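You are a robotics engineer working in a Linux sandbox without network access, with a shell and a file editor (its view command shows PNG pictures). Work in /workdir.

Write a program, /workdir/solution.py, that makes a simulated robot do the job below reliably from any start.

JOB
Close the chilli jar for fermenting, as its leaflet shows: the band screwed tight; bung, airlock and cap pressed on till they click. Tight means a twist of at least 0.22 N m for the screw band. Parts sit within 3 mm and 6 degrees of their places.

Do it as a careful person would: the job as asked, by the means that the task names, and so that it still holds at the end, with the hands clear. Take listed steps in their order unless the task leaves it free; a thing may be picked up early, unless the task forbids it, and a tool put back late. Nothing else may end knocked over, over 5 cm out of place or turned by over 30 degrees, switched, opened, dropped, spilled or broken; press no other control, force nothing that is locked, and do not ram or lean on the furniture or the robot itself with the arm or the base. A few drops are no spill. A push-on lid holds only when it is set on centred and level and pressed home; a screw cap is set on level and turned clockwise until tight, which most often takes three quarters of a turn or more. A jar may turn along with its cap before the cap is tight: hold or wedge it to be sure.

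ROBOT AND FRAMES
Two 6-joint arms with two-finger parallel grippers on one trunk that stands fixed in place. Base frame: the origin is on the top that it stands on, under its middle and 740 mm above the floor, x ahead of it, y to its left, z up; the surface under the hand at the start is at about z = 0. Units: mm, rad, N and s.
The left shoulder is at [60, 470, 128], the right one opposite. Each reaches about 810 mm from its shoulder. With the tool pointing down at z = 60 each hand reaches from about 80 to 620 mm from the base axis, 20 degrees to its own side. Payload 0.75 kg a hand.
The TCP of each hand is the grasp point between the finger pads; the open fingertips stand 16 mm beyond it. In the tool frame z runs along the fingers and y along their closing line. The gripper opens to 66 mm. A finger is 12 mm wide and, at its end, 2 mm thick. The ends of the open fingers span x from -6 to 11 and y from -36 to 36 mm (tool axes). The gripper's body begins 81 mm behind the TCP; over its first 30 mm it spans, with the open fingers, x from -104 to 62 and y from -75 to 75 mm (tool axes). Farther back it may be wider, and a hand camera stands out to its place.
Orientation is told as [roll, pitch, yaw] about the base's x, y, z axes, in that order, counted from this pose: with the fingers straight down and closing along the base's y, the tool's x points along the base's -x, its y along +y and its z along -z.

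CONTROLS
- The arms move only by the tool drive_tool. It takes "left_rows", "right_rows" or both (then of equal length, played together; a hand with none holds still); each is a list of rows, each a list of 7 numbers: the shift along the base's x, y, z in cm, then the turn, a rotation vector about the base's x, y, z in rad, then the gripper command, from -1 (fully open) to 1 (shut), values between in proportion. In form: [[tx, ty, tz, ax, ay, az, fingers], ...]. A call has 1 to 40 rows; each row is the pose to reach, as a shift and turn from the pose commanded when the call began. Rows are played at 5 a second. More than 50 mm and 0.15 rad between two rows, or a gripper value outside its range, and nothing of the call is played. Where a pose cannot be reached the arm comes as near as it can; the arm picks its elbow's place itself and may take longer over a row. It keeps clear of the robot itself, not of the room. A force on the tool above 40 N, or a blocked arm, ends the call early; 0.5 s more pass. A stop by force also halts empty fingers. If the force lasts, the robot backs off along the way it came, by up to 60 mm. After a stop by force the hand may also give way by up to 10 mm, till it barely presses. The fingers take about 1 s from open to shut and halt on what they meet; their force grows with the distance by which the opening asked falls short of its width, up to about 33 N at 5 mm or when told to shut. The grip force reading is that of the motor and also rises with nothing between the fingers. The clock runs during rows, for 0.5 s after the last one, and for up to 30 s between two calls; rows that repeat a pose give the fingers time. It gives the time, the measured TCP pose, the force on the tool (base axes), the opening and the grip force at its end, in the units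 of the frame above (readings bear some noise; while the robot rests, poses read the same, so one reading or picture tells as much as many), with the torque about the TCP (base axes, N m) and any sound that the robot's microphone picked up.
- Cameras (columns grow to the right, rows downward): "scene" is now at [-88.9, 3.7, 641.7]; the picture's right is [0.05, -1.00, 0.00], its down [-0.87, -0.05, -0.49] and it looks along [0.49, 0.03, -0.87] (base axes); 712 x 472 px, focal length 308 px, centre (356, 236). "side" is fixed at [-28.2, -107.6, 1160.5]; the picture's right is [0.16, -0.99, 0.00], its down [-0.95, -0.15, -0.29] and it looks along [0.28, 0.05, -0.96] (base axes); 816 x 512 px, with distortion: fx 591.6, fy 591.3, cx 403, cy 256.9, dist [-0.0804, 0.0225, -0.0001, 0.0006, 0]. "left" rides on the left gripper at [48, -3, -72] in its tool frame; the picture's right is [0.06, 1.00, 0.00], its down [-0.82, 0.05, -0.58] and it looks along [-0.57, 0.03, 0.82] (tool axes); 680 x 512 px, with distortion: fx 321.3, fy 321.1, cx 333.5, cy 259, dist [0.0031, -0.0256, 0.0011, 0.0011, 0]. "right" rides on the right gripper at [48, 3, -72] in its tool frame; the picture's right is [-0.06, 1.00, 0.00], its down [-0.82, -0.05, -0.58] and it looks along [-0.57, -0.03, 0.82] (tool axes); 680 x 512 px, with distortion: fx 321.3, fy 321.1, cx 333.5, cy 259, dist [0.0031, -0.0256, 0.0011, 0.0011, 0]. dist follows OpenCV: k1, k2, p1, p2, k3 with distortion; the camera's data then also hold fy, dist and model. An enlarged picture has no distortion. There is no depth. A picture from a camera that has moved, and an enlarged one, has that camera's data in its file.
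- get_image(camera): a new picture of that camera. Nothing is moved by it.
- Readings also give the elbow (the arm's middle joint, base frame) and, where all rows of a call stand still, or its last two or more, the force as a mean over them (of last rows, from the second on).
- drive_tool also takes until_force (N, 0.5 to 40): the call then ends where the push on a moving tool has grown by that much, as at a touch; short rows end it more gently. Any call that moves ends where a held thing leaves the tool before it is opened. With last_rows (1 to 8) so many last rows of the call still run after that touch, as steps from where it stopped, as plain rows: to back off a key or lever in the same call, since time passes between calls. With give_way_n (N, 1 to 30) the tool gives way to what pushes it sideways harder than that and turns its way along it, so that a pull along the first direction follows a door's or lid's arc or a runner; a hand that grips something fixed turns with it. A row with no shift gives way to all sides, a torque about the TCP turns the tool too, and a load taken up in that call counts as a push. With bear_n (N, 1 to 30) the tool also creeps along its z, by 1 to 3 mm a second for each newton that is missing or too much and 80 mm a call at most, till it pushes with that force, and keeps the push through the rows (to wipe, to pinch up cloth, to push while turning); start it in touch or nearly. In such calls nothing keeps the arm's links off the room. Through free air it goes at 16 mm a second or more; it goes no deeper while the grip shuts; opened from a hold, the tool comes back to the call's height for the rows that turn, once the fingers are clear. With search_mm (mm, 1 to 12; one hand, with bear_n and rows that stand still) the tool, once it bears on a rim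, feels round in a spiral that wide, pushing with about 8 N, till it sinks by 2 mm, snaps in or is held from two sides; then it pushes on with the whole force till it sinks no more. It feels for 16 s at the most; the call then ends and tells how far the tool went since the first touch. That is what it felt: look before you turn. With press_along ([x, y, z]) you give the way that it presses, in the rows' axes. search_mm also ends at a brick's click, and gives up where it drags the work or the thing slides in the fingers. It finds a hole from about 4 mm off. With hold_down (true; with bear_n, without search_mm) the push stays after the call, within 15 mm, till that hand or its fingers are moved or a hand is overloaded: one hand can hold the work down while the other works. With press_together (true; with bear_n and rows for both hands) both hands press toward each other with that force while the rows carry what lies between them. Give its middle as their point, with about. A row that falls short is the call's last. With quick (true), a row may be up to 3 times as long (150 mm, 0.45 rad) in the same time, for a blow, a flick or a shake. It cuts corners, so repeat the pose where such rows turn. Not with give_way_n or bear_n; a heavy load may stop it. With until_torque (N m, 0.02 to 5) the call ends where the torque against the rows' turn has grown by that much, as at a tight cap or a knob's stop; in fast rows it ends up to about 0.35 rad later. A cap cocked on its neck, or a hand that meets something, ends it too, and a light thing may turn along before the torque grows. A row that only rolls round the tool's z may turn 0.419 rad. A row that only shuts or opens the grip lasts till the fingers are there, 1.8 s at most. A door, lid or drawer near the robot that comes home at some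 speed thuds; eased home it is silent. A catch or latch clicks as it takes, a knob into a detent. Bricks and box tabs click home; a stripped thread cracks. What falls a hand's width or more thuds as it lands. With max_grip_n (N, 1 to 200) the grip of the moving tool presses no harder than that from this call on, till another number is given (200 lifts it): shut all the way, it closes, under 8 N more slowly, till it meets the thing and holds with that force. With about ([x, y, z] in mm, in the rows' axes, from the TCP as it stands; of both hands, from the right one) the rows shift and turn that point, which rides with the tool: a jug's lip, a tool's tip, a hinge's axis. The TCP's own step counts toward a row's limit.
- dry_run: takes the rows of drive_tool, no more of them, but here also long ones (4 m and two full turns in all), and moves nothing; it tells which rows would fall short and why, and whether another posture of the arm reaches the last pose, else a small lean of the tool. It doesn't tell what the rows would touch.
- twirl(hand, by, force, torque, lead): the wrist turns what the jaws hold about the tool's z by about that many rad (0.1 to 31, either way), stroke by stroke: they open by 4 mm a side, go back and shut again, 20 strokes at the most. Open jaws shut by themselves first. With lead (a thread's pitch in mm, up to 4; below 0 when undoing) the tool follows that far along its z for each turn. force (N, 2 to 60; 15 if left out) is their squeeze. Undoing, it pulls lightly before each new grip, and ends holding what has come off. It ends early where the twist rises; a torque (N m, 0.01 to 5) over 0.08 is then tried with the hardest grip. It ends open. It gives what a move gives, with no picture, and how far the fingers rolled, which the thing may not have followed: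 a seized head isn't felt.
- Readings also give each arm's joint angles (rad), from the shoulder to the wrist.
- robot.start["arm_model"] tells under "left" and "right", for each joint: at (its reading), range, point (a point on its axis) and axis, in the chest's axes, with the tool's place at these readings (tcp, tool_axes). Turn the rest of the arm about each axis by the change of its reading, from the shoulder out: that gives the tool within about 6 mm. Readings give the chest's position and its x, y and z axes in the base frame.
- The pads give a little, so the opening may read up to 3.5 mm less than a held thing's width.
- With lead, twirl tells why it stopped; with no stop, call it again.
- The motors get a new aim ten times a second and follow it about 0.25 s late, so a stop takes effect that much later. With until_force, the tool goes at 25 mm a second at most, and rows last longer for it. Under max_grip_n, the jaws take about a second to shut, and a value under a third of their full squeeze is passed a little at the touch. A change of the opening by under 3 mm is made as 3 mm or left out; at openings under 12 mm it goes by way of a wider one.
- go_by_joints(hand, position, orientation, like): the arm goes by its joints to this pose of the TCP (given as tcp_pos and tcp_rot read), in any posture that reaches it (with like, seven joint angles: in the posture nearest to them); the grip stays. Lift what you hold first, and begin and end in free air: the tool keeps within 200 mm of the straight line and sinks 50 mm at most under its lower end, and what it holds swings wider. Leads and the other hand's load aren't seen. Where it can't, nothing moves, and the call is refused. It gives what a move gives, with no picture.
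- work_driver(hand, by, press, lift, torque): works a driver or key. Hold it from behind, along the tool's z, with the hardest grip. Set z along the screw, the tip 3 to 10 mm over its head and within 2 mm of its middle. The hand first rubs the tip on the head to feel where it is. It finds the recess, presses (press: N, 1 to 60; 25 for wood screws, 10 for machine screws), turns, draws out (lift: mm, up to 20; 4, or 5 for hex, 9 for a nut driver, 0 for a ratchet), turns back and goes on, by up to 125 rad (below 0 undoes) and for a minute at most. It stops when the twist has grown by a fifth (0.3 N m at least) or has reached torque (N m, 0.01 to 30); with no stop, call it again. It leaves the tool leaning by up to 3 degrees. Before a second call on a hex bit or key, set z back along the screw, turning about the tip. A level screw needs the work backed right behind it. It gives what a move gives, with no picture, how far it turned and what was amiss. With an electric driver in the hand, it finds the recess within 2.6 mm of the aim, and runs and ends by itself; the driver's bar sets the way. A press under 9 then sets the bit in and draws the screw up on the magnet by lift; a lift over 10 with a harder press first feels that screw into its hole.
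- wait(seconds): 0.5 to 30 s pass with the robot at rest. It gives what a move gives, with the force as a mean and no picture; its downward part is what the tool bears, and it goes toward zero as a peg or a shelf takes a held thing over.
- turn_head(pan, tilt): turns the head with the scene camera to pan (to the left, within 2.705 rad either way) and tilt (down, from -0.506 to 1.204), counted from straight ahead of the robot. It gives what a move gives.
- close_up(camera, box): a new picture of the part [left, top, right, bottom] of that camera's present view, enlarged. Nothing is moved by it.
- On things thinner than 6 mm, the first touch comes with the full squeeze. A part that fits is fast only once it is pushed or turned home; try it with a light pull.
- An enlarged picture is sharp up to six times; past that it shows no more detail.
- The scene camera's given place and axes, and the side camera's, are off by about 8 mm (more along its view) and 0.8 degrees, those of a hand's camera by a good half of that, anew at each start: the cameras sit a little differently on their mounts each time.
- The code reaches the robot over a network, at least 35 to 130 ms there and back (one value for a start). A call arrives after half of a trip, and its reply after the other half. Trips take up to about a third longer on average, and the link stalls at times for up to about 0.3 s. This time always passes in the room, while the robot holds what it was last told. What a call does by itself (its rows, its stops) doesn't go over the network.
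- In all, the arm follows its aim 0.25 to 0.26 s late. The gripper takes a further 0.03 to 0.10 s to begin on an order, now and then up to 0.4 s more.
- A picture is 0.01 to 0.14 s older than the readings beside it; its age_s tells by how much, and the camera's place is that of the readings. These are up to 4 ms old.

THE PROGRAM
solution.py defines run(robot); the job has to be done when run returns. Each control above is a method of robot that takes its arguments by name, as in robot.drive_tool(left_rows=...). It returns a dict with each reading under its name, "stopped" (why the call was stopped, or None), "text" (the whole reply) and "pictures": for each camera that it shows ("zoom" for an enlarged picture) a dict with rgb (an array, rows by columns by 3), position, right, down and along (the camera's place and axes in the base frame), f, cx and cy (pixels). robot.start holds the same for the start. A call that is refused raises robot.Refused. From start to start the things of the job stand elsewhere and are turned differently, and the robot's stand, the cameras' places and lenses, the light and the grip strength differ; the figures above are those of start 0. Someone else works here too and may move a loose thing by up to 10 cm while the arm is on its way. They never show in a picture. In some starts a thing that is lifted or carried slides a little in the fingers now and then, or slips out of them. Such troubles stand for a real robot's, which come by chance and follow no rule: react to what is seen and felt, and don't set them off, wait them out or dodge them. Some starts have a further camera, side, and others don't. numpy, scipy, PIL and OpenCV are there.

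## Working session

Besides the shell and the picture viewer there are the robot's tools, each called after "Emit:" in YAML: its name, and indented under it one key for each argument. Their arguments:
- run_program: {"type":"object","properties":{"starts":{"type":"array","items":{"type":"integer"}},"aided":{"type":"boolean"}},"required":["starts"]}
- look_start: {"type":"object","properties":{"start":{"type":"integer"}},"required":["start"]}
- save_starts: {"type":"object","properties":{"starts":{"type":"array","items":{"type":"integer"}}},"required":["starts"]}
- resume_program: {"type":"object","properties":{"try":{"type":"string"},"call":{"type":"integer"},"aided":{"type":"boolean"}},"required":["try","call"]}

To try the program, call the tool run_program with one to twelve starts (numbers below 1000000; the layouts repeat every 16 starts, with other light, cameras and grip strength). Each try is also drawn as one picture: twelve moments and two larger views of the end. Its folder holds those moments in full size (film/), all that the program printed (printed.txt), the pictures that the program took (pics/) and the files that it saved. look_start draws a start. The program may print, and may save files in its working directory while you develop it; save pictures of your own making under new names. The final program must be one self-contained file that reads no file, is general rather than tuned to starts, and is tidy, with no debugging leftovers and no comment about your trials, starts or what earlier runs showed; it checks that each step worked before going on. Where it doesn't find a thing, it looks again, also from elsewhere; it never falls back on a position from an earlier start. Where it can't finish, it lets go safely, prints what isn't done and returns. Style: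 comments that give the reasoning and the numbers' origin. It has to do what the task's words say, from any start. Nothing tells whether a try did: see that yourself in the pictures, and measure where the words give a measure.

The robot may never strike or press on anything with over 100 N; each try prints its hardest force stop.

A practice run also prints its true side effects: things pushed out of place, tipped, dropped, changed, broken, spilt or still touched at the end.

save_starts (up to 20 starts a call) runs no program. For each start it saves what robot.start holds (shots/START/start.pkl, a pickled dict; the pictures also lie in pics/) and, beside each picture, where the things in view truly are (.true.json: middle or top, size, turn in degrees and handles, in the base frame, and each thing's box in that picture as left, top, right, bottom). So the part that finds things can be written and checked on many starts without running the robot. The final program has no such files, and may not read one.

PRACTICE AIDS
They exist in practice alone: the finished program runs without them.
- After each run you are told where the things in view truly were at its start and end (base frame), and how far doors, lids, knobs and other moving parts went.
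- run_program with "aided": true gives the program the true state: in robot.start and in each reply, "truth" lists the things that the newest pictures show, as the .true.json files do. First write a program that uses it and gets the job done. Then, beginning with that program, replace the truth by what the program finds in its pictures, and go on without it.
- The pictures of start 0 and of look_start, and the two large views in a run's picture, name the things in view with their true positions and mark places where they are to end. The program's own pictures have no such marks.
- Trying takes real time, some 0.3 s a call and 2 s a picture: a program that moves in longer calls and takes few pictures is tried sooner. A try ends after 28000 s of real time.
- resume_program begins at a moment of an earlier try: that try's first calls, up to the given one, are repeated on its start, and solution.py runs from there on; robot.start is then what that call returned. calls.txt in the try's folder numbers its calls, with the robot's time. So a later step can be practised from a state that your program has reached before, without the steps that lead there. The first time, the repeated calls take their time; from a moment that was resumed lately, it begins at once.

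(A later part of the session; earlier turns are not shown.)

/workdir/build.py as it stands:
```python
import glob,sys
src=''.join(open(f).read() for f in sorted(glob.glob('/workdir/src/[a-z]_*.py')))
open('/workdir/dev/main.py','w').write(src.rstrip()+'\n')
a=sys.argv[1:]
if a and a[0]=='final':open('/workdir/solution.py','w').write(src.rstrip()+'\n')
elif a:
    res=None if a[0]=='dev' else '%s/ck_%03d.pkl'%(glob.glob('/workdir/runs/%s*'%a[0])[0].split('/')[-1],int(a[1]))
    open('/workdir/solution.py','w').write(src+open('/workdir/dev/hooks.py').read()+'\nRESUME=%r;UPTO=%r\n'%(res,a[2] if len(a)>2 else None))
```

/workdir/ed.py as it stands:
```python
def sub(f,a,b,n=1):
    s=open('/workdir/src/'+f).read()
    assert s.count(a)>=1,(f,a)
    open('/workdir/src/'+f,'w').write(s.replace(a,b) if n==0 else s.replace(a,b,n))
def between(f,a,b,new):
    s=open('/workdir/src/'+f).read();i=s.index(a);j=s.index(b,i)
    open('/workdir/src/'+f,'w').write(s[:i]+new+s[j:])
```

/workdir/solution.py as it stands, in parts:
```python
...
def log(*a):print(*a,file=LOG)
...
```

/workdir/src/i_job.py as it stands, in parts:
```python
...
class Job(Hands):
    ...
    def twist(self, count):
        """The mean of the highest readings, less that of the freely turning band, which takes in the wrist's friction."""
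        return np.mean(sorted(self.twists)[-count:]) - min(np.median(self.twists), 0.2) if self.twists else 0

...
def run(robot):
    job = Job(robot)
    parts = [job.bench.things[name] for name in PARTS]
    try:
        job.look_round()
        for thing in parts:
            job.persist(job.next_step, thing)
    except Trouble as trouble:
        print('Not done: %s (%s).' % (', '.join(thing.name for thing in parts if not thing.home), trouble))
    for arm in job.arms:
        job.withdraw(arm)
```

```bash
cd /workdir && ls src; cat src/a_geom.py src/b_shapes.py
```

```text
a_geom.py
b_shapes.py
c_vision.py
d_survey.py
e_arm.py
f_room.py
g_bench.py
h_hands.py
i_job.py
"""Close the chilli jar for fermenting, in the order of its leaflet.

Lengths are in mm, angles in rad, forces in N. A pose is a 4 x 4 matrix in the base frame.
"""
import itertools
from collections import namedtuple

import cv2
import numpy as np
from numpy.linalg import inv, norm
from scipy.spatial.transform import Rotation

X, Y, Z = np.eye(3)
DOWNWARD = np.diag([-1.0, 1.0, -1.0])  # the tool's axes at roll = pitch = yaw = 0


class Trouble(Exception):
    """A step did not come out as it should."""


# ---------------------------------------------------------------- poses

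def unit(v):
    return np.asarray(v, float) / (norm(v, axis=-1, keepdims=True) + 1e-12)


def rot(vector):
    return Rotation.from_rotvec(np.reshape(vector, (-1, 3))).as_matrix().reshape(np.shape(vector) + (3,))


def rotvec(matrix):
    return Rotation.from_matrix(matrix).as_rotvec()


def pose(axes=np.eye(3), origin=np.zeros(3)):
    T = np.zeros(np.broadcast_shapes(np.shape(axes)[:-2], np.shape(origin)[:-1]) + (4, 4))
    T[..., :3, :3], T[..., :3, 3], T[..., 3, 3] = axes, origin, 1
    return T


def shifted(T, shift):
    return pose(T[..., :3, :3], T[..., :3, 3] + shift)


def turned(T, vector, pivot):
    R = rot(vector)
    return pose(R, pivot - R @ pivot) @ T


def apply(T, points):
    return points @ np.swapaxes(T[..., :3, :3], -1, -2) + T[..., None, :3, 3]


def swing(a, b):
    """The rotation vector of the shortest turn from direction a to direction b."""
    axis = np.cross(a, b)
    return unit(axis) * np.arctan2(norm(axis), a @ b)


def angle(a, b):
    return np.arctan2(norm(np.cross(a, b)), a @ b)


def laid(axis, origin):
    """A pose with its z along this axis, and its y level."""
    across = unit(np.cross(Z, axis)) if abs(axis[2]) < 0.99999 else Y
    return pose(np.c_[np.cross(across, axis), across, axis], origin)


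def spin(axis, angles):
    return rot(np.multiply.outer(angles, axis))


def directions(slopes, headings):
    """Directions at these slopes from upright, with so many headings for each that has any."""
    return [rot(Z * 2 * np.pi * k / headings) @ rot(Y * slope) @ Z for slope in slopes
            for k in range(headings if np.sin(slope) > 0.1 else 1)]


# ---------------------------------------------------------------- the arm's kinematics

class Chain:
    """Waist, shoulder, elbow and a three-joint wrist, with the sizes that the robot reports."""

    JOINTS = [0, 1, 3, 4, 5, 6]  # the third of the seven reported joints does not move

    def __init__(self, model, chest):
        points = np.array(model['point']) + chest
        upper, outward = points[3] - points[1], unit((points[5] - points[1]) * [1, 1, 0])
        self.shoulder = points[1]
        self.lengths = norm([upper, points[5] - points[3], model['tcp'] + chest - points[5]], axis=1)
        self.crook = np.arctan2(upper @ outward, upper[2]) - model['at'][1]
        self.limits = np.array(model['range'])[self.JOINTS]

    def links(self, q, flaws=np.zeros(15)):
        """Elbow, wrist and tool pose. flaws: joint zeros (6), sag (4), stand (3), link lengths (2)."""
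        q = np.asarray(q, float) + flaws[:6]
        slope, twist, bend = q[..., 1] + q[..., 2], q[..., 3], q[..., 4]
        # A joint sags with its load's lever: the tool's height derived by that joint, in metres.
        a, b, c = self.lengths / 1000
        forearm = b * np.sin(slope) + c * (np.sin(slope) * np.cos(bend) + np.cos(slope) * np.sin(bend) * np.cos(twist))
        q[..., 1:5] += flaws[6:10] * np.stack([
            a * np.sin(q[..., 1] + self.crook) + forearm, forearm,
            -c * np.sin(slope) * np.sin(bend) * np.sin(twist),
            c * (np.cos(slope) * np.sin(bend) + np.sin(slope) * np.cos(bend) * np.cos(twist))], -1)
        a, b, c = self.lengths + np.r_[flaws[13:15], 0]
        waist = spin(-Z, q[..., 0])
        elbow = self.shoulder + flaws[10:13] + a * (waist @ spin(Y, q[..., 1] + self.crook))[..., 2]
        R = waist @ spin(Y, q[..., 1] + q[..., 2])
        wrist = elbow + b * R[..., 2]
        R = R @ spin(-Z, q[..., 3]) @ spin(Y, q[..., 4]) @ spin(-Z, q[..., 5])
        return elbow, wrist, pose(R, wrist + c * R[..., 2])

    def tool(self, q, flaws=np.zeros(15)):
        return self.links(q, flaws)[2]

    def solve(self, T):
        """Joint angles with the elbow up and the wrist bent down. Out of reach, the arm is stretched."""
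        a, b, c = self.lengths
        w = T[..., :3, 3] - c * T[..., :3, 2] - self.shoulder
        waist = -np.arctan2(w[..., 1], w[..., 0])
        bend = np.arccos(np.clip((norm(w, axis=-1) ** 2 - a * a - b * b) / (2 * a * b), -1, 1))
        upper = np.arctan2(norm(w[..., :2], axis=-1), w[..., 2]) - np.arctan2(b * np.sin(bend), a + b * np.cos(bend))
        R = spin(-Y, upper + bend) @ spin(Z, waist) @ T[..., :3, :3]
        return np.stack([waist, upper - self.crook, bend + self.crook, -np.arctan2(R[..., 1, 2], R[..., 0, 2]),
                         np.arccos(np.clip(R[..., 2, 2], -1, 1)), -np.arctan2(R[..., 2, 1], -R[..., 2, 0])], -1)

    def spare(self, q):
        """How far the joints are from their stops, and from a straight elbow or wrist, where the tool wanders."""
        low = np.maximum(self.limits[:, 0], [-9, -9, self.crook + 0.5, -1.9, 0.25, -9])
        high = np.minimum(self.limits[:, 1], [9, 9, 9, 1.9, 9, 9])
        return np.minimum(q - low, high - q).min(-1)


# ---------------------------------------------------------------- the shapes

class Lathe:
    """A solid of revolution about its z, from its section: (radius, height) corners, outer wall rising."""

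    def __init__(self, colour, section, clear=False):
        self.colour, self.section, self.clear, self.members = colour, np.array(section, float), clear, [self]
        self.radius, self.height = self.section.max(0)
        self.middle = Z * self.height / 2
        self.span = np.hypot(2 * self.radius, self.height)
        # The section at 0.1 mm a cell, pared by one cell so that an edge does not hide itself.
        solid = np.zeros((int(self.height * 10) + 22, int(self.radius * 10) + 12), np.uint8)
        cv2.fillPoly(solid, [np.round((self.section + [0, 1]) * 10).astype(np.int32)], 1)
        self.solid = cv2.erode(solid, np.ones((3, 3), np.uint8))
        self.gap = self.span / 45
        rings = [(r, z, a) for r, z in self.section if r > 0
                 for a in np.linspace(0, 2 * np.pi, max(8, int(2 * np.pi * r / self.gap)), endpoint=False)]
        r, z, a = np.array(rings).T
        self.rings = np.stack([r * np.cos(a), r * np.sin(a), z], 1), np.stack([-np.sin(a), np.cos(a), 0 * a], 1)
        # Points spread through the solid: from any side they show in the part's own colour.
        z, r = np.nonzero(cv2.erode(solid, np.ones((19, 19), np.uint8), borderValue=1))
        rng = np.random.default_rng(0)
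        some, a = rng.choice(len(r), 150, p=(r + 1) / (r + 1).sum()), rng.uniform(0, 2 * np.pi, 150)
        self.inside = np.stack([r[some] * np.cos(a), r[some] * np.sin(a), z[some] - 10], 1) / 10

    def depth(self, slope):
        """How far the solid reaches below its origin while its axis is this far from upright."""
        return max(0, *self.section @ [np.sin(slope), -np.cos(slope)])

    def resting(self, axis, spot):
        """The pose with this axis in which it touches the spot's level, with its middle above the spot."""
        origin = (spot - axis * self.height / 2) * [1, 1, 0] + Z * (spot[2] + self.depth(angle(axis, Z)))
        return laid(axis, origin)

    def hides(self, points, eye):
        """Which of these points lie behind the solid, as seen from the eye (all in its own frame)."""
        hidden = np.zeros(len(points), bool)
        if self.clear:
            return hidden
        way = unit(eye - points)
        nearest = ((self.middle - points) * way).sum(1)
        near = norm(points + np.maximum(nearest, 0)[:, None] * way - self.middle, axis=1) < self.span / 2
        steps = np.r_[np.arange(0.3, 3, 0.3), np.arange(3, self.span, 0.8)]
        steps = np.maximum(nearest[near] - self.span / 2, 0)[:, None] + steps
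        path = points[near, None] + steps[..., None] * way[near, None]
        r = np.clip(np.hypot(path[..., 0], path[..., 1]) * 10 + 0.5, 0, self.solid.shape[1] - 1).astype(int)
        z = np.clip(path[..., 2] * 10 + 10.5, 0, self.solid.shape[0] - 1).astype(int)
        hidden[near] = self.solid[z, r].any(1)
        return hidden

    def patches(self, eye):
        """Colours by which it is known, each with points that show in that colour."""
        return [(self.colour, self.inside)]

    def edges(self, eye):
        """Points and tangents on the rings at the section's corners and on the walls' silhouettes."""
        points, tangents = [self.rings[0]], [self.rings[1]]
        for (r, z), (dr, dz) in zip(self.section, np.roll(self.section, -1, 0) - self.section):
            if r > 0 and (abs(dz) if self.clear else dz) > 1.5:
                grazing = (r + dr * (eye[2] - z) / dz) / (np.hypot(eye[0], eye[1]) + 1e-9)
                for side in (-1, 1) if abs(grazing) < 1 else ():
                    a = np.arctan2(eye[1], eye[0]) + side * np.arccos(grazing)
                    out = np.array([np.cos(a), np.sin(a), 0])
                    n = max(1, int(np.hypot(dr, dz) / self.gap))
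                    points.append(r * out + z * Z + np.outer((np.arange(n) + 0.5) / n, dr * out + dz * Z))
                    tangents.append(np.tile(unit(dr * out + dz * Z), (n, 1)))
        points, tangents = np.vstack(points), np.vstack(tangents)
        seen = ~self.hides(points, eye)
        return points[seen], tangents[seen]


class Squashed:
    """A rubber part in the fingers: narrower by this ratio along their line, which is given in its own frame."""

    def __init__(self, shape, line, ratio):
        self.round, self.middle, self.height, self.members = shape, shape.middle, shape.height, shape.members
        self.strain = np.eye(3) + (ratio - 1) * np.outer(line, line)

    def edges(self, eye):
        points, tangents = self.round.edges(eye)
        return points @ self.strain, unit(tangents @ self.strain)


TIP = np.array([2.6, 0, 16])  # the middle between the fingertips, in the tool frame


def finger_section(width, back):
    """Corners of the +y finger, back mm behind its tip: inner -x, inner +x, outer +x, outer -x.

    The fingers are wedges; their slopes are measured in the hand cameras' pictures.
    """
    flare = min(back, 66)
    inner, outer = width / 2 - 0.1 + 0.098 * flare, width / 2 + 0.5 + 0.31 * flare
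    return np.array([[-2.6 - 0.36 * flare, inner, 16 - back], [7.8 + 0.31 * flare, inner, 16 - back],
                     [7.8 + 0.24 * flare, outer, 16 - back], [-2.6 - 0.3 * flare, outer, 16 - back]])


def along_lines(lines):
    """Points and tangents along straight edges, each given by its ends and its number of points."""
    return (np.vstack([a + np.outer((np.arange(n) + 0.5) / n, b - a) for a, b, n in lines]),
            np.vstack([np.tile(unit(b - a), (n, 1)) for a, b, n in lines]))


class Holder:
    """The top face of the wooden holder that stands between the arms, in the way of low fingers."""

    corners = np.array([[65.0, 28, 26], [-65, 28, 26], [-65, -28, 26], [65, -28, 26]])
    middle, members = corners.mean(0), []

    def edges(self, eye):
        return along_lines(list(zip(self.corners, np.roll(self.corners, -1, 0), (40, 30, 40, 30))))


class Fingers:
    """The edges of both fingers that the hand's own camera sees, in the tool frame."""

    middle, members = TIP, []

    def __init__(self, width):
        self.width = width

    def edges(self, eye):
        tip, root = finger_section(self.width, 0), finger_section(self.width, 36)
        lines = (tip[0], root[0], 60), (tip[1], root[1], 40), (tip[2], root[2], 50), (tip[0], tip[1], 24)
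        return along_lines([(a * mirror, b * mirror, n) for a, b, n in lines for mirror in ([1, 1, 1], [1, -1, 1])])

    def cover(self, view, tool):
        """Mark the fingers, and 1 mm around them, as blocked in the view."""
        rim = [[-1, -0.5, 1], [1, -0.5, 1], [1, 1.5, 1], [-1, 1.5, 1]]
        corners = np.vstack([finger_section(self.width, back) + rim for back in (0, 66)])
        for mirror in ([1, 1, 1], [1, -1, 1]):
            pixels = np.clip(view.project(apply(tool, corners * mirror)), -2e4, 2e4)
            cv2.fillConvexPoly(view.blocked, cv2.convexHull(pixels.astype(np.int32)), 1)


# The parts' sections, measured in enlarged pictures from several sides. Each stands as it is fitted.
SHAPES = {
    'jar': Lathe('red', [(0, 3), (38, 3), (38, 80), (35.3, 85.4), (26, 91), (26, 104), (22.4, 104), (22.4, 105.7),
                         (21.6, 106.5), (20, 106.5), (20, 91), (0, 91), (0, 80), (33.2, 80), (34.7, 78.5), (34.7, 6),
                         (0, 6)], clear=True),
    'weight': Lathe('white', [(0, 0), (16.5, 0), (18.5, 2), (18.5, 8), (16.5, 10), (7, 10), (7, 20.5), (5.5, 22), (0, 22)]),
    'seal': Lathe('orange', [(23.2, 0), (25.6, 0), (26.1, 0.5), (26.1, 3.5), (25.6, 4), (23.2, 4), (22.7, 3.5), (22.7, 0.5)]),
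    'insert': Lathe('white', [(8, 0), (18.5, 0), (19.5, 1), (19.5, 5), (26, 5), (26, 8), (13, 8), (13, 16.2), (12.2, 17),
                              (8.8, 17), (8, 16.2)]),
    'band': Lathe('yellow', [(27.6, 0), (29.7, 0), (29.7, 18.7), (28.5, 20), (19.85, 20), (19.85, 17), (27.6, 17)]),
    'bung': Lathe('black', [(4.8, 0), (6.7, 0), (7.7, 1), (7.7, 8), (11.5, 8), (11.5, 17), (10.5, 18), (6, 18), (4.8, 16.8)]),
    'airlock': Lathe('white', [(0, 0), (3, 0), (4.5, 1.5), (4.5, 16), (15, 16), (16, 17), (16, 65.6), (15.6, 66), (13, 66),
                               (13, 20), (0, 20)]),
    'float': Lathe('blue', [(8, 0), (10, 0), (10, 35), (9, 36), (0, 36), (0, 33), (8, 33)]),
    'cap': Lathe('red', [(16.3, 0), (19.5, 0), (19.5, 11.8), (18.3, 13), (0, 13), (0, 10), (16.3, 10)]),
}
FILLING = Lathe('red', [(0, 6), (34, 6), (34, 78), (0, 78)])  # the part of the jar that cannot be seen through


class Stack(Lathe):
    """The jar with the parts that are on it, as (shape, height) layers. They hide it, so all are fitted as one."""

    def __init__(self, layers):
        super().__init__(FILLING.colour, SHAPES['jar'].section, clear=True)
        self.layers = [(SHAPES['jar'], 0), *layers]
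        self.members = [FILLING, *(shape for shape, _ in self.layers)]
        self.top = max(height + shape.height for shape, height in self.layers)

    def uncovered(self, points, eye, owner):
        """Which of these points of one layer no other layer hides."""
        return ~np.any([shape.hides(points - Z * height, eye - Z * height)
                        for shape, height in [(FILLING, 0), *self.layers] if shape is not owner], 0)

    def patches(self, eye):
        """From the side the filling shows; from above the band hides it."""
        layers = [(FILLING, 0), *(layer for layer in self.layers if layer[0] is SHAPES['band'])]
        return [(shape.colour, (shape.inside + Z * height)[self.uncovered(shape.inside + Z * height, eye, shape)])
                for shape, height in layers]

    def edges(self, eye):
        seen = []
        for shape, height in self.layers:
            points, tangents = shape.edges(eye - Z * height)
            shown = self.uncovered(points + Z * height, eye, shape)
            seen.append((points[shown] + Z * height, tangents[shown]))
        return tuple(map(np.vstack, zip(*seen)))
```

```bash
cd /workdir && cat src/c_vision.py
```

```text
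# ---------------------------------------------------------------- seeing a part's edges

class View:
    """An undistorted picture, with the best known pose of its camera."""

    def __init__(self, picture, camera, stance):
        self.camera, self.stance = camera, stance  # stance: the joint angles, or the head camera's pose
        self.f = picture['f']
        self.centre = np.array([picture['cx'], picture['cy']]) - 0.5  # cx, cy count from a pixel's corner
        self.rgb = picture['rgb']
        if picture.get('dist') is not None:
            ideal = np.array([[self.f, 0, self.centre[0]], [0, self.f, self.centre[1]], [0, 0, 1]])
            real = ideal.copy()
            real[1, 1] = picture.get('fy', self.f)
            self.rgb = cv2.undistort(self.rgb, real, np.array(picture['dist'], float), None, ideal)
        self.size = np.array(self.rgb.shape[1::-1])
        self.image = cv2.GaussianBlur(self.rgb.astype(np.float32), (0, 0), 0.7)
        self.pose = camera_pose(picture)
        self.blocked = np.zeros(self.rgb.shape[:2], np.uint8)  # pixels that the robot covers
        self.solids = []  # (shape, pose) of the parts that may stand in the way
        self.fields, self.tints = {}, {}

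    @property
    def eye(self):
        return self.pose[:3, 3]

    def project(self, points):
        local = (points - self.eye) @ self.pose[:3, :3]
        return self.centre + self.f * local[..., :2] / np.maximum(local[..., 2:], 1)

    def ray(self, pixels):
        plane = (pixels - self.centre) / self.f
        return np.concatenate([plane, np.ones_like(plane[..., :1])], -1) @ self.pose[:3, :3].T

    def on_level(self, pixels, height):
        ray = self.ray(pixels)
        return self.eye + ray * (height - self.eye[2]) / np.minimum(ray[..., 2:], -1e-3)

    def scale(self, point):
        """Pixels per mm at this point."""
        return self.f / max((point - self.eye) @ self.pose[:3, 2], 1)

    def shows(self, points, owner):
        """Which of these points of a shape are in the picture, and behind nothing but that shape."""
        pixels = self.project(points)
        seen = ((pixels > 4) & (pixels < self.size - 5)).all(-1)
        column, row = np.clip(np.round(pixels), 0, self.size - 1).astype(int).T
        seen &= self.blocked[row, column] == 0
        for shape, T in self.solids:
            if shape not in owner.members and seen.any():
                back = inv(T)
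                seen[seen] = ~shape.hides(apply(back, points[seen]), apply(back, self.eye[None])[0])
        return seen

    def contrast(self, pixels, normals, half):
        """The colour step across each edge sample, at offsets of -half .. half pixels."""
        line = pixels[:, None] + np.arange(-half - 1, half + 2)[:, None] * normals[:, None]
        strip = 0
        for side in (-2, 0, 2):
            at = (line + side * normals[:, None, ::-1] * [1, -1]).astype(np.float32)
            strip = strip + cv2.remap(self.image, at[..., 0], at[..., 1], cv2.INTER_LINEAR,
                                      borderMode=cv2.BORDER_REPLICATE)
        return norm(strip[:, 2:] - strip[:, :-2], axis=-1) / 3

    def field(self, blur):
        """Edge directions as (cos 2a, sin 2a), faded where the step is under some 8 grey levels."""
        if blur not in self.fields:
            smooth = cv2.GaussianBlur(self.image, (0, 0), blur)
            gx, gy = cv2.Sobel(smooth, -1, 1, 0) / 4, cv2.Sobel(smooth, -1, 0, 1) / 4
            power = (gx * gx + gy * gy).sum(-1) + (12 / blur) ** 2
            self.fields[blur] = np.stack([(gx * gx - gy * gy).sum(-1), 2 * (gx * gy).sum(-1)]) / power
        return self.fields[blur]

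    def tint(self, colour):
        """How well each pixel has this colour (0 .. 1), judged against the grey mat around it."""
        if not self.tints:
            free = self.blocked == 0
            image = self.image + 4
            dull = np.ptp(image, axis=2) / image.max(2)
            grey = np.median(image[free & (dull <= np.median(dull[free]))], axis=0)
            hue, saturation, value = cv2.split(cv2.cvtColor(image / grey, cv2.COLOR_RGB2HSV))
            # The mat's own brightness varies with sun and shade: take its median over 130 mm.
            shrink = min(31 / (130 * self.scale(self.on_level(self.size / 2, 0))), 1)
            small = cv2.resize(np.where(free, value, 1), None, fx=shrink, fy=shrink, interpolation=cv2.INTER_AREA)
            mat = cv2.medianBlur(np.clip(small * 80, 1, 255).astype(np.uint8), 31)
            light = value / cv2.resize(mat.astype(np.float32) / 80, value.shape[::-1])
            for name, (middle, width, least) in HUES.items():
                off = np.abs((hue - middle + 180) % 360 - 180)
                self.tints[name] = ramp(off, width + 5, width - 3) * ramp(saturation, least - 0.08, least + 0.08)
            self.tints['wood'] *= ramp(light, 0.6, 0.9)
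            self.tints['white'] = ramp(light, 1.03, 1.35) * ramp(saturation, 0.4, 0.28)
            self.tints['black'] = ramp(light, 0.9, 0.35) * ramp(saturation * light, 0.3, 0.2)
            self.tints['mat'] = ramp(np.abs(np.log(light)), 0.5, 0.3) * ramp(saturation, 0.35, 0.25)
        return self.tints[colour]

    def tint_at(self, colour, points):
        column, row = np.clip(np.round(self.project(points)), 0, self.size - 1).astype(int).T
        return self.tint(colour)[row, column]


# Hue and its half width in degrees, and the least saturation, as measured on the parts.
HUES = {'red': (0, 12, 0.33), 'orange': (16, 10, 0.38), 'wood': (31, 13, 0.22), 'yellow': (51, 9, 0.25),
        'blue': (225, 20, 0.35)}


def ramp(value, zero, one):
    return np.clip((value - zero) / (one - zero), 0, 1)


def camera_pose(picture):
    axes = np.stack([picture['right'], picture['down'], picture['along']], 1)
    return pose(Rotation.from_matrix(axes).as_matrix(), np.array(picture['position'], float))


def outline(view, shape, T):
    """The shape's visible edge samples at pose T: own coordinates, pixels and normals in the picture."""
    points, tangents = shape.edges(apply(inv(T), view.eye[None])[0])
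    seen = view.shows(apply(T, points), shape)
    points, tangents = points[seen], tangents[seen]
    pixels = view.project(apply(T, points))
    along = unit(view.project(apply(T, points + 0.01 * tangents)) - pixels)
    return points, pixels, along[:, ::-1] * [-1, 1]


def in_view(view, shape, T):
    """The share of the shape's outline that the view shows."""
    return view.shows(apply(T, shape.edges(apply(inv(T), view.eye[None])[0])[0]), shape).mean()


def slide(view, shape, T, reach, barred=np.zeros(3)):
    """Slide the outline by up to reach mm, but hardly along barred; return its best match and the pose there."""
    _, pixels, normals = outline(view, shape, T)
    if len(pixels) < 20:
        return -1.0, T
    scale = view.scale(T[:3, 3])
    n = int(reach * scale) + 1
    field = np.pad(view.field(max(1.5, round(scale / 2))), ((0, 0), (n, n), (n, n)))
    every = len(pixels) // 150 + 1
    steps, (across, down) = np.arange(-n, n + 1) / scale, barred @ view.pose[:3, :2]
    match = np.where(np.abs(across * steps + down * steps[:, None]) < 1.5, 0, -np.inf).astype(np.float32)
    for (x, y), (a, b) in zip(np.round(pixels[::every]).astype(int), normals[::every].astype(np.float32)):
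        window = field[:, y:y + 2 * n + 1, x:x + 2 * n + 1]
        match = match + window[0] * (a * a - b * b) + window[1] * (2 * a * b)
    y, x = np.unravel_index(match.argmax(), match.shape)
    middle = apply(T, shape.middle[None])[0]
    there = view.eye + view.ray(view.project(middle) + [x - n, y - n]) * view.f / view.scale(middle)
    return match.max() / len(pixels[::every]), shifted(T, there - middle)


def snap(slopes, contrast, stiffness, pull, spread, tries):
    """Find the small motion that lays the most edge samples on edges of the picture.

    slopes: pixels per unit of motion for each sample. The prior pulls toward the motion `pull`.
    Rings that lie close together are easily mistaken for each other, so many first guesses
    are annealed side by side and the best is kept.
    """
    before, at, after = contrast[:, :-2], contrast[:, 1:-1], contrast[:, 2:]
    half = at.shape[1] // 2
    index, sample = np.arange(at.shape[1]), np.arange(len(at))
    peak = (at > before) & (at >= after) & (at > 5)  # 5 grey levels is above the cameras' grain
    offset = index - half + 0.5 * (before - after) / np.minimum(before - 2 * at + after, -1e-6)
    strength = np.where(peak, at / (at + 15), 0)
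    below = np.maximum.accumulate(np.where(peak, index, -999), 1)
    above = np.minimum.accumulate(np.where(peak, index, 999)[:, ::-1], 1)[:, ::-1]
    nearest = np.clip(np.where(index - below <= above - index, below, above), 0, 2 * half)
    strength = strength[sample[:, None], nearest]
    offset = np.where(strength > 0, offset[sample[:, None], nearest], 0)

    n = len(stiffness)
    scatter = np.linalg.cholesky(inv(2 * slopes.T @ slopes / len(slopes) / spread ** 2 + stiffness))
    motion = np.random.default_rng(0).standard_normal((tries, n)) @ scatter.T
    motion[0] = 0
    squares = (slopes[:, :, None] * slopes[:, None, :]).reshape(len(slopes), -1)
    for sigma in [*np.geomspace(max(0.3 * spread, 1.5), 1, 8), 1]:
        shift = motion @ slopes.T
        k = np.clip(np.round(shift).astype(int) + half, 0, 2 * half)
        weight = strength[sample, k] * np.exp(-0.5 * np.minimum(((offset[sample, k] - shift) / sigma) ** 2, 50))
        # Neighbouring samples err alike, so ten of them count as one.
        gain = 0.1 / sigma ** 2
        score = 0.1 * weight.sum(1) - 0.5 * np.einsum('ki,ij,kj->k', motion - pull, stiffness, motion - pull)
        normal = gain * (weight @ squares).reshape(-1, n, n) + stiffness
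        motion = np.linalg.solve(normal, (gain * (weight * offset[sample, k]) @ slopes + stiffness @ pull)[..., None])
        motion = motion[..., 0]
    best = score.argmax()
    return motion[best], weight[best].mean(), normal[best]


Fit = namedtuple('Fit', 'pose support sureness share')
NO_FIT = Fit(None, 0.0, None, 0.0)


def fit(view, shape, guess, sigma):
    """Fit the shape's edges, from a guess that is within some 4 mm in the picture.

    sigma is the guess's doubt: along the shape's x, y, z, then about its x, y (and z, if that shows).
    The Fit holds the pose, the mean edge strength under the outline (0 .. 1), the information
    matrix of the pose in the same terms as sigma, and the share of the outline that is in view.
    """
    n, T = len(sigma), guess
    stiffness = np.diag(1 / np.square(sigma))
    scale = view.scale(apply(T, shape.middle[None])[0])
    for spread, tries in ((max(2 * scale, 2), 120), (max(0.7 * scale, 1), 50), (1, 1)):
        points, pixels, normals = outline(view, shape, T)
        if len(points) < 20:
            return NO_FIT
        motions = [points + 0.01 * e for e in (X, Y, Z)] + [points + 0.01 * np.cross(e / 100, points) for e in (X, Y, Z)]
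        slopes = np.stack([((view.project(apply(T, p)) - pixels) * normals).sum(1) for p in motions], 1)
        slopes = (slopes * [100, 100, 100, 1e4, 1e4, 1e4])[:, :n]
        back = inv(T) @ guess
        pull = np.r_[back[:3, 3], rotvec(back[:3, :3])][:n]
        motion, support, sureness = snap(slopes, view.contrast(pixels, normals, int(3 * spread) + 5),
                                         stiffness, pull, spread, tries)
        T = T @ pose(rot(np.r_[motion[3:], 0][:3]), motion[:3])
    return Fit(T, support, sureness, in_view(view, shape, T))


# ---------------------------------------------------------------- finding a part anywhere

# The table within the arms' reach, as a grid of 2 mm cells.
CELL = 2.0
GRID = np.stack(np.meshgrid(np.arange(-60, 560, CELL), np.arange(-420, 620, CELL), [0], indexing='ij'), -1)[:, :, 0]


def cell(points):
    index = np.round((points[..., :2] - GRID[0, 0, :2]) / CELL).astype(int)
    return tuple(np.moveaxis(np.clip(index, 0, np.array(GRID.shape[:2]) - 1), -1, 0))


def from_above(view, values, height):
    """Values given for each pixel, laid out on the grid as they lie at this height; 0 out of view."""
    pixels = view.project(GRID + Z * height).astype(np.float32)
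    return cv2.remap((values * (view.blocked == 0)).astype(np.float32), pixels[..., 0], pixels[..., 1], cv2.INTER_LINEAR)


def peaks(score, count, least, apart):
    """The places on the grid with the highest scores, this many mm apart."""
    for _ in range(count):
        best = np.unravel_index(score.argmax(), score.shape)
        if score[best] < least:
            return
        yield GRID[best]
        score = score * (norm(GRID - GRID[best], axis=-1) >= apart)


def blobs(view, shape, area):
    """The places in the area (a mask on the grid) where a patch of the shape's size and colour stands out most."""
    plan = from_above(view, view.tint(shape.colour), max(shape.height * 0.4, 10))
    n = int(0.9 * shape.radius / CELL)
    disc = cv2.getStructuringElement(cv2.MORPH_ELLIPSE, (2 * n + 1, 2 * n + 1)).astype(np.float32)
    if shape.inside[:, :2].std() * np.sqrt(2) > 0.8 * shape.radius:
        disc = cv2.circle(disc, (n, n), int(0.6 * n), 0, -1)  # a ring
    score = (cv2.filter2D(plan, -1, disc / disc.sum()) - 0.9 * cv2.GaussianBlur(plan, (0, 0), 1.3 * n)) * area
    # Shadows are black, too, and glare is white, so more places are tried for those colours.
    return peaks(score, 9 if shape.colour in ('black', 'white') else 5, 0.04, shape.radius + 4)


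def agreement(view, shape, T):
    """The outline's pixels, and how well the picture's edges run along it at each (-1 .. 1)."""
    _, pixels, normals = outline(view, shape, T)
    column, row = np.round(pixels).astype(int).T
    cos2, sin2 = view.field(max(1.5, round(view.scale(T[:3, 3]) / 3)))[:, row, column]
    a, b = normals.T
    return pixels, cos2 * (a * a - b * b) + sin2 * 2 * a * b


def likeness(view, shape, T):
    """How well the picture bears out the part at this pose: its edges' directions, and its colour."""
    pixels, edges = agreement(view, shape, T)
    if len(pixels) < 20:
        return 0.0
    # The colour has to end at the outline: it is compared with a hem 4 mm outside.
    hull = cv2.convexHull(pixels.astype(np.float32))[:, 0]
    hem = np.linspace(hull, np.roll(hull, 1, 0), 4, endpoint=False).reshape(-1, 2)
    length = np.tile(norm(hull - np.roll(hull, 1, 0), axis=1), 4)
    hem += unit(hem - hull.mean(0)) * 4 * view.scale(T[:3, 3])
    column, row = np.clip(np.round(hem), 0, view.size - 1).astype(int).T
    tints = []
    for colour, points in shape.patches(apply(inv(T), view.eye[None])[0]):
        points = apply(T, points)[view.shows(apply(T, points), shape)]
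        if len(points) >= 15:
            tints.append(view.tint_at(colour, points).mean() - np.average(view.tint(colour)[row, column], weights=length))
    return edges.mean() * np.clip(0.2 + 1.3 * max(tints, default=0.3), 0.1, 1.0)


def search(view, shape, area, slopes):
    """All plausible finds of the part, resting with its axis at one of these slopes, as (likeness, Fit)."""
    axes = directions(slopes, 24)
    for spot in blobs(view, shape, area):
        tried = [slide(view, shape, shape.resting(axis, spot), max(0.35 * shape.span, 18)) for axis in axes]
        tried.sort(key=lambda each: -each[0])
        for match, T in tried[:4]:
            if match > 0.2 and match > 0.75 * tried[0][0]:
                depth = 8 + 4 * (view.camera != 'scene')
                # One that lies may point any way; one that leans may do so by any slope, too.
                turns = [0.02] * 2 if abs(T[2, 2]) > 0.99 else [0.15] * 2 if T[2, 2] > 0.9 else [0.15, 0.02]
                found = fit(view, shape, T, [depth] * 3 + turns)
                if found.share > 0.45:
                    yield likeness(view, shape, found.pose), found
```

```bash
cd /workdir && cat src/d_survey.py src/f_room.py
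```

```text
# ---------------------------------------------------------------- self-calibration

class Survey:
    """Where the hands and cameras truly are, worked out from everything that they have seen.

    The readings are some mm and degrees off, but smoothly and repeatably so. Each upright part
    is a landmark of known height, and all sightings of all landmarks are adjusted together.
    """

    # Doubt before any sighting. A camera's mount: shift, then turn, as the robot's data give them.
    HAND_MOUNT, HEAD_MOUNT = [2.5, 2.5, 4.5] + [0.008] * 3, [7, 7, 12] + [0.014] * 3
    ARM = [0.03] * 6 + [0.03, 0.04, 0.06, 0.06] + [2] * 3 + [1.5] * 2

    def __init__(self, chains, mounts):
        self.chains, self.mounts = chains, mounts
        self.doubt = {'scene': self.HEAD_MOUNT, **{side: self.HAND_MOUNT + self.ARM for side in chains}}
        self.flaws = {camera: np.zeros(len(doubt)) for camera, doubt in self.doubt.items()}
        self.sightings = {camera: [] for camera in self.doubt}
        self.fingers = {side: [] for side in chains}
        self.marks, self.priors = [], []
        self.ends = np.cumsum([0] + [len(doubt) for doubt in self.doubt.values()])
        self.adjust(1)

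    def tool(self, side, q):
        return self.chains[side].tool(q, self.flaws[side][6:])

    def joints(self, side, T):
        """The joint readings at which the tool truly has the pose T."""
        chain = self.chains[side]
        q = chain.solve(T)
        for _ in range(4):
            q = chain.solve(T @ inv(self.tool(side, q)) @ chain.tool(q))
        return q

    def camera(self, camera, stance, flaws=None):
        flaws = self.flaws[camera] if flaws is None else flaws
        if camera != 'scene':
            stance = self.chains[camera].tool(stance, flaws[6:]) @ self.mounts[camera]
        return stance @ pose(rot(flaws[3:6]), flaws[:3])

    def new_mark(self, origin, doubt):
        """A landmark within this doubt of the origin in x and y, and within 0.3 mm of its level."""
        self.marks.append(np.array(origin, float))
        self.priors.append([origin, [doubt, doubt, 0.3]])
        self.adjust(1)
        return len(self.marks) - 1

    def add(self, view, mark, found, radius):
        """Note a sighting; its doubt is widened by what the shapes and the arm's model leave out."""
        seen = inv(view.pose) @ found.pose
        sight = seen[:3, 3] @ seen[:3, :3]
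        doubt = inv(found.sureness) + np.diag([0.2 ** 2 + (0.001 * norm(sight)) ** 2] * 3 + [0.008 ** 2] * 2)
        doubt[:3, :3] += np.outer(sight, sight) * (0.004 + 0.25 * norm(sight) / view.f / radius) ** 2
        self.sightings[view.camera].append((view.stance, mark, seen, inv(np.linalg.cholesky(doubt))))

    def add_fingers(self, view, found):
        doubt = inv(found.sureness) + np.diag([0.25 ** 2] * 3 + [0.008 ** 2] * 3)
        self.fingers[view.camera].append((inv(view.pose) @ found.pose, inv(np.linalg.cholesky(doubt))))

    def misfits(self, camera, flaws, marks):
        """Each sighting's misfit in units of its doubt, padded to six numbers."""
        rows = []
        if self.sightings[camera]:
            stance, mark, seen, whiten = map(np.array, zip(*self.sightings[camera]))
            T = self.camera(camera, stance, flaws) @ seen
            off = np.einsum('nij,ni->nj', T[:, :3, :3], marks[mark] - T[:, :3, 3])
            off = np.c_[off, -T[:, 2, 1], T[:, 2, 0]]
            rows.append(np.c_[np.einsum('nij,nj->ni', whiten, off), np.zeros(len(off))])
        for seen, whiten in self.fingers.get(camera, []):
            off = inv(self.mounts[camera] @ pose(rot(flaws[3:6]), flaws[:3]) @ seen)
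            rows.append([whiten @ np.r_[off[:3, 3], rotvec(off[:3, :3])]])
        return np.vstack(rows) if rows else np.zeros((0, 6))

    def accord(self, side):
        """How many of this hand's sightings agree with the rest, less those that are over 4.5 times their doubt off."""
        return np.sign(4.5 - norm(self.misfits(side, self.flaws[side], np.array(self.marks)), axis=1)).sum()

    def unlearn(self, side):
        self.sightings[side], self.fingers[side] = [], []
        self.flaws[side][:] = 0
        self.adjust()

    def adjust(self, rounds=3):
        """Gauss-Newton steps; a sighting that disagrees with the rest loses its weight."""
        ends, priors = self.ends, np.reshape(self.priors, (-1, 2, 3))
        stiffness = np.concatenate([*self.doubt.values(), priors[:, 1].ravel()]) ** -2.0
        for _ in range(rounds):
            marks = np.array(self.marks).reshape(-1, 3)
            off = np.concatenate([*self.flaws.values(), (marks - priors[:, 0]).ravel()])
            normal, push = np.diag(stiffness), -stiffness * off
            for first, (camera, flaws) in zip(ends, self.flaws.items()):
                misfit = self.misfits(camera, flaws, marks)
                if not len(misfit):
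                    continue
                slopes = np.zeros(misfit.shape + off.shape)
                for k, step in enumerate(np.eye(len(flaws)) * 1e-5):
                    slopes[..., first + k] = (self.misfits(camera, flaws + step, marks) - misfit) / 1e-5
                mark = np.array([sighting[1] for sighting in self.sightings[camera]], int)
                for k, step in enumerate((X, Y, Z)):
                    change = self.misfits(camera, flaws, marks + step) - misfit
                    slopes[np.arange(len(mark)), :, ends[-1] + 3 * mark + k] = change[:len(mark)]
                weight = 1 / np.sqrt(1 + (misfit ** 2).sum(1) / 12)
                slopes = (slopes * weight[:, None, None]).reshape(-1, len(off))
                normal += slopes.T @ slopes
                push -= slopes.T @ (misfit * weight[:, None]).ravel()
            step = np.linalg.solve(normal, push)
            for first, flaws in zip(ends, self.flaws.values()):
                flaws += step[first:first + len(flaws)]
            self.marks = list(marks + step[ends[-1]:].reshape(-1, 3))
        self.covariance = inv(normal)

    def scatter(self, view, point, mark=None):
        """The standard deviation, in mm, of where this point (or landmark) will show in the view."""
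        flaws, first = self.flaws[view.camera], self.ends[list(self.flaws).index(view.camera)]
        slopes = np.zeros((3, len(self.covariance)))
        local = inv(view.pose) @ np.r_[point, 1]
        base = self.camera(view.camera, view.stance) @ local
        for k, step in enumerate(np.eye(len(flaws)) * 1e-5):
            slopes[:, first + k] = (self.camera(view.camera, view.stance, flaws + step) @ local - base)[:3] / 1e-5
        if mark is not None:
            slopes[:, self.ends[-1] + 3 * mark:][:, :3] = -np.eye(3)
        return np.sqrt(np.linalg.eigvalsh(slopes @ self.covariance @ slopes.T)[-1])


# ---------------------------------------------------------------- keeping clear of things

def hand_balls(width):
    """The hand as balls (x, y, z, radius) in the tool frame; the body's size is the robot's own figure."""
    balls = []
    for back in (0, 6, 12, 20, 30, 42, 54, 66, 80):
        corners = finger_section(width, back)
        corners = np.vstack([corners, (corners + np.roll(corners, 1, 0)) / 2])
        balls += [[*corner * [1, side, 1], back / 20] for corner in corners for side in (-1, 1)]
    for x, y in itertools.product(np.linspace(-92, 50, 8), np.linspace(-63, 63, 7)):
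        balls.append([x, y, -93, 18])
    balls += [[48, 0, -80, 22], [-85, 0, -125, 35], [40, 0, -125, 35], [-35, 0, -125, 45], [0, 0, -160, 45]]
    return np.array(balls)


def arm_balls(arm, q, width, load):
    """Centres and radii of the balls of the hand, its load and the forearm at these joint angles."""
    elbow, wrist, T = arm.chain.links(q, arm.survey.flaws[arm.side][6:])
    balls = np.vstack([hand_balls(width), load])
    forearm = wrist[..., None, :] + np.linspace(0, 1, 7)[:, None] * (elbow - wrist)[..., None, :]
    return np.concatenate([apply(T, balls[:, :3]), forearm], -2), np.r_[balls[:, 3], np.full(7, 40.0)]


class Room:
    """Upright posts (x, y, radius, top) that stand for everything on the table."""

    # The robot's own mast, leaning back from its foot.
    MAST = [(10, 0, 58, 20), (5, 0, 28, 80), (-15, 0, 28, 180), (-40, 0, 28, 300), (-70, 0, 30, 700)]

    def __init__(self, posts, far, sides, overhead):
        self.posts, self.far, self.sides = self.MAST + posts, far, sides
        self.overhead = overhead  # a hand above this height passes over the jar, wherever that stands

    def gap(self, centres, radii):
        """The least gap between any of these balls and the room, over the last axis."""
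        x, y, z = np.moveaxis(centres, -1, 0)
        # Beyond the parts stand things that were not surveyed: leaflets ahead, which lean back, and other work at the sides.
        gaps = [np.maximum(self.far + np.minimum(0.45 * z, 45) - x, z - 290),
                np.maximum(np.minimum(y - self.sides[0], self.sides[1] - y), z - 100)]
        gaps.append(np.where(radii > 2, z - 4, 6 * z + 3))  # only a fingertip may come right down to the table
        least = np.min(gaps, 0)
        for px, py, radius, top in self.posts:
            out, up = np.hypot(x - px, y - py) - radius, z - top
            least = np.minimum(least, np.where((out > 0) & (up > 0), np.hypot(out, up), np.maximum(out, up)))
        return (least - radii).min(-1)

    def clearance(self, arm, q, width, load=np.zeros((0, 4))):
        """The least gap of the arm at these joint angles, to the room and to its own stand."""
        centres, radii = arm_balls(arm, q, width, load)
        own_stand = norm(centres[..., :-7, :2] - arm.chain.shoulder[:2], axis=-1) - radii[:-7] - 60
        return np.minimum(self.gap(centres, radii), own_stand.min(-1))

    def raised(self, arm, q, higher=0, ahead=0):
        """Joint angles with the same tool axes, but the whole hand overhead, and drawn in where the arm is too short."""
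        _, wrist, T = arm.chain.links(q)
        centres, radii = arm_balls(arm, q, arm.width, arm.load)
        to = wrist - arm.chain.shoulder + [ahead, 0, max(self.overhead + higher - (centres[:, 2] - radii).min(), 0)]
        to[:2] *= min(1, np.sqrt(max(585 ** 2 - to[2] ** 2, 1)) / norm(to[:2]))
        return arm.chain.solve(shifted(T, arm.chain.shoulder + to - wrist))

    def route(self, arm, goal):
        """The corners of a way to these joint angles: up, over and down."""
        ends = self.clearance(arm, np.array([arm.q, goal]), arm.width, arm.load)
        best = (-np.inf, None)
        for ahead, higher in itertools.product((0, 50, -50, 110), range(0, 200, 30)):
            corners = [self.raised(arm, arm.q, higher, ahead), self.raised(arm, goal, higher, ahead), goal]
            path = arm.spaced([arm.q, *corners], 12)
            # The margin is 20 mm, but for the first and last steps, which start from the ends' own gaps.
            steps = np.arange(len(path))
            need = np.minimum(20, np.minimum(ends[0] - 2 + steps, ends[1] - 2 + steps[::-1]))
            slack = (self.clearance(arm, path, arm.width, arm.load) - need).min()
            if arm.chain.spare(path).min() > -0.3 and slack > best[0]:
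                best = (slack, corners)
            if best[0] >= 0:
                break
        if best[0] < -12:
            raise Trouble('there is no clear way for the %s arm' % arm.side)
        return best[1]
```

```bash
cd /workdir && cat > tmp/e.py <<'EOF'
from ed import *
sub('i_job.py', """if not thing.home), trouble))
""", """if not thing.home), trouble))
    else:
        print('Done: the band is tight at %.2f N m; bung, airlock and cap have clicked.' % job.twist(2))
""")
EOF
PYTHONPATH=. python3 tmp/e.py
python3 - <<'EOF'
s=open('/workdir/build.py').read()
s=s.replace("if a and a[0]=='final':open('/workdir/solution.py','w').write(src.rstrip()+'\\n')","if a and a[0]=='final':open('/workdir/solution.py','w').write(''.join(l for l in src.splitlines(True) if not l.lstrip().startswith('log(')).rstrip()+'\\n')")
open('/workdir/build.py','w').write(s)
EOF
python3 build.py final; grep -n "log(" solution.py; tail -18 solution.py; wc solution.py; python3 -m pyflakes solution.py 2>&1 | head; awk 'length>135' solution.py | wc -l; python3 -c "import solution"; cp solution.py tmp/final_055.py
```

```text
410:            self.tints['mat'] = ramp(np.abs(np.log(light)), 0.5, 0.3) * ramp(saturation, 0.35, 0.25)
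                return self.park(arm)
            except Trouble:
                self.recover()


def run(robot):
    job = Job(robot)
    parts = [job.bench.things[name] for name in PARTS]
    try:
        job.look_round()
        for thing in parts:
            job.persist(job.next_step, thing)
    except Trouble as trouble:
        print('Not done: %s (%s).' % (', '.join(thing.name for thing in parts if not thing.home), trouble))
    else:
        print('Done: the band is tight at %.2f N m; bung, airlock and cap have clicked.' % job.twist(2))
    for arm in job.arms:
        job.withdraw(arm)
  2001  13899 106980 solution.py
python3.13: No module named pyflakes
0
```

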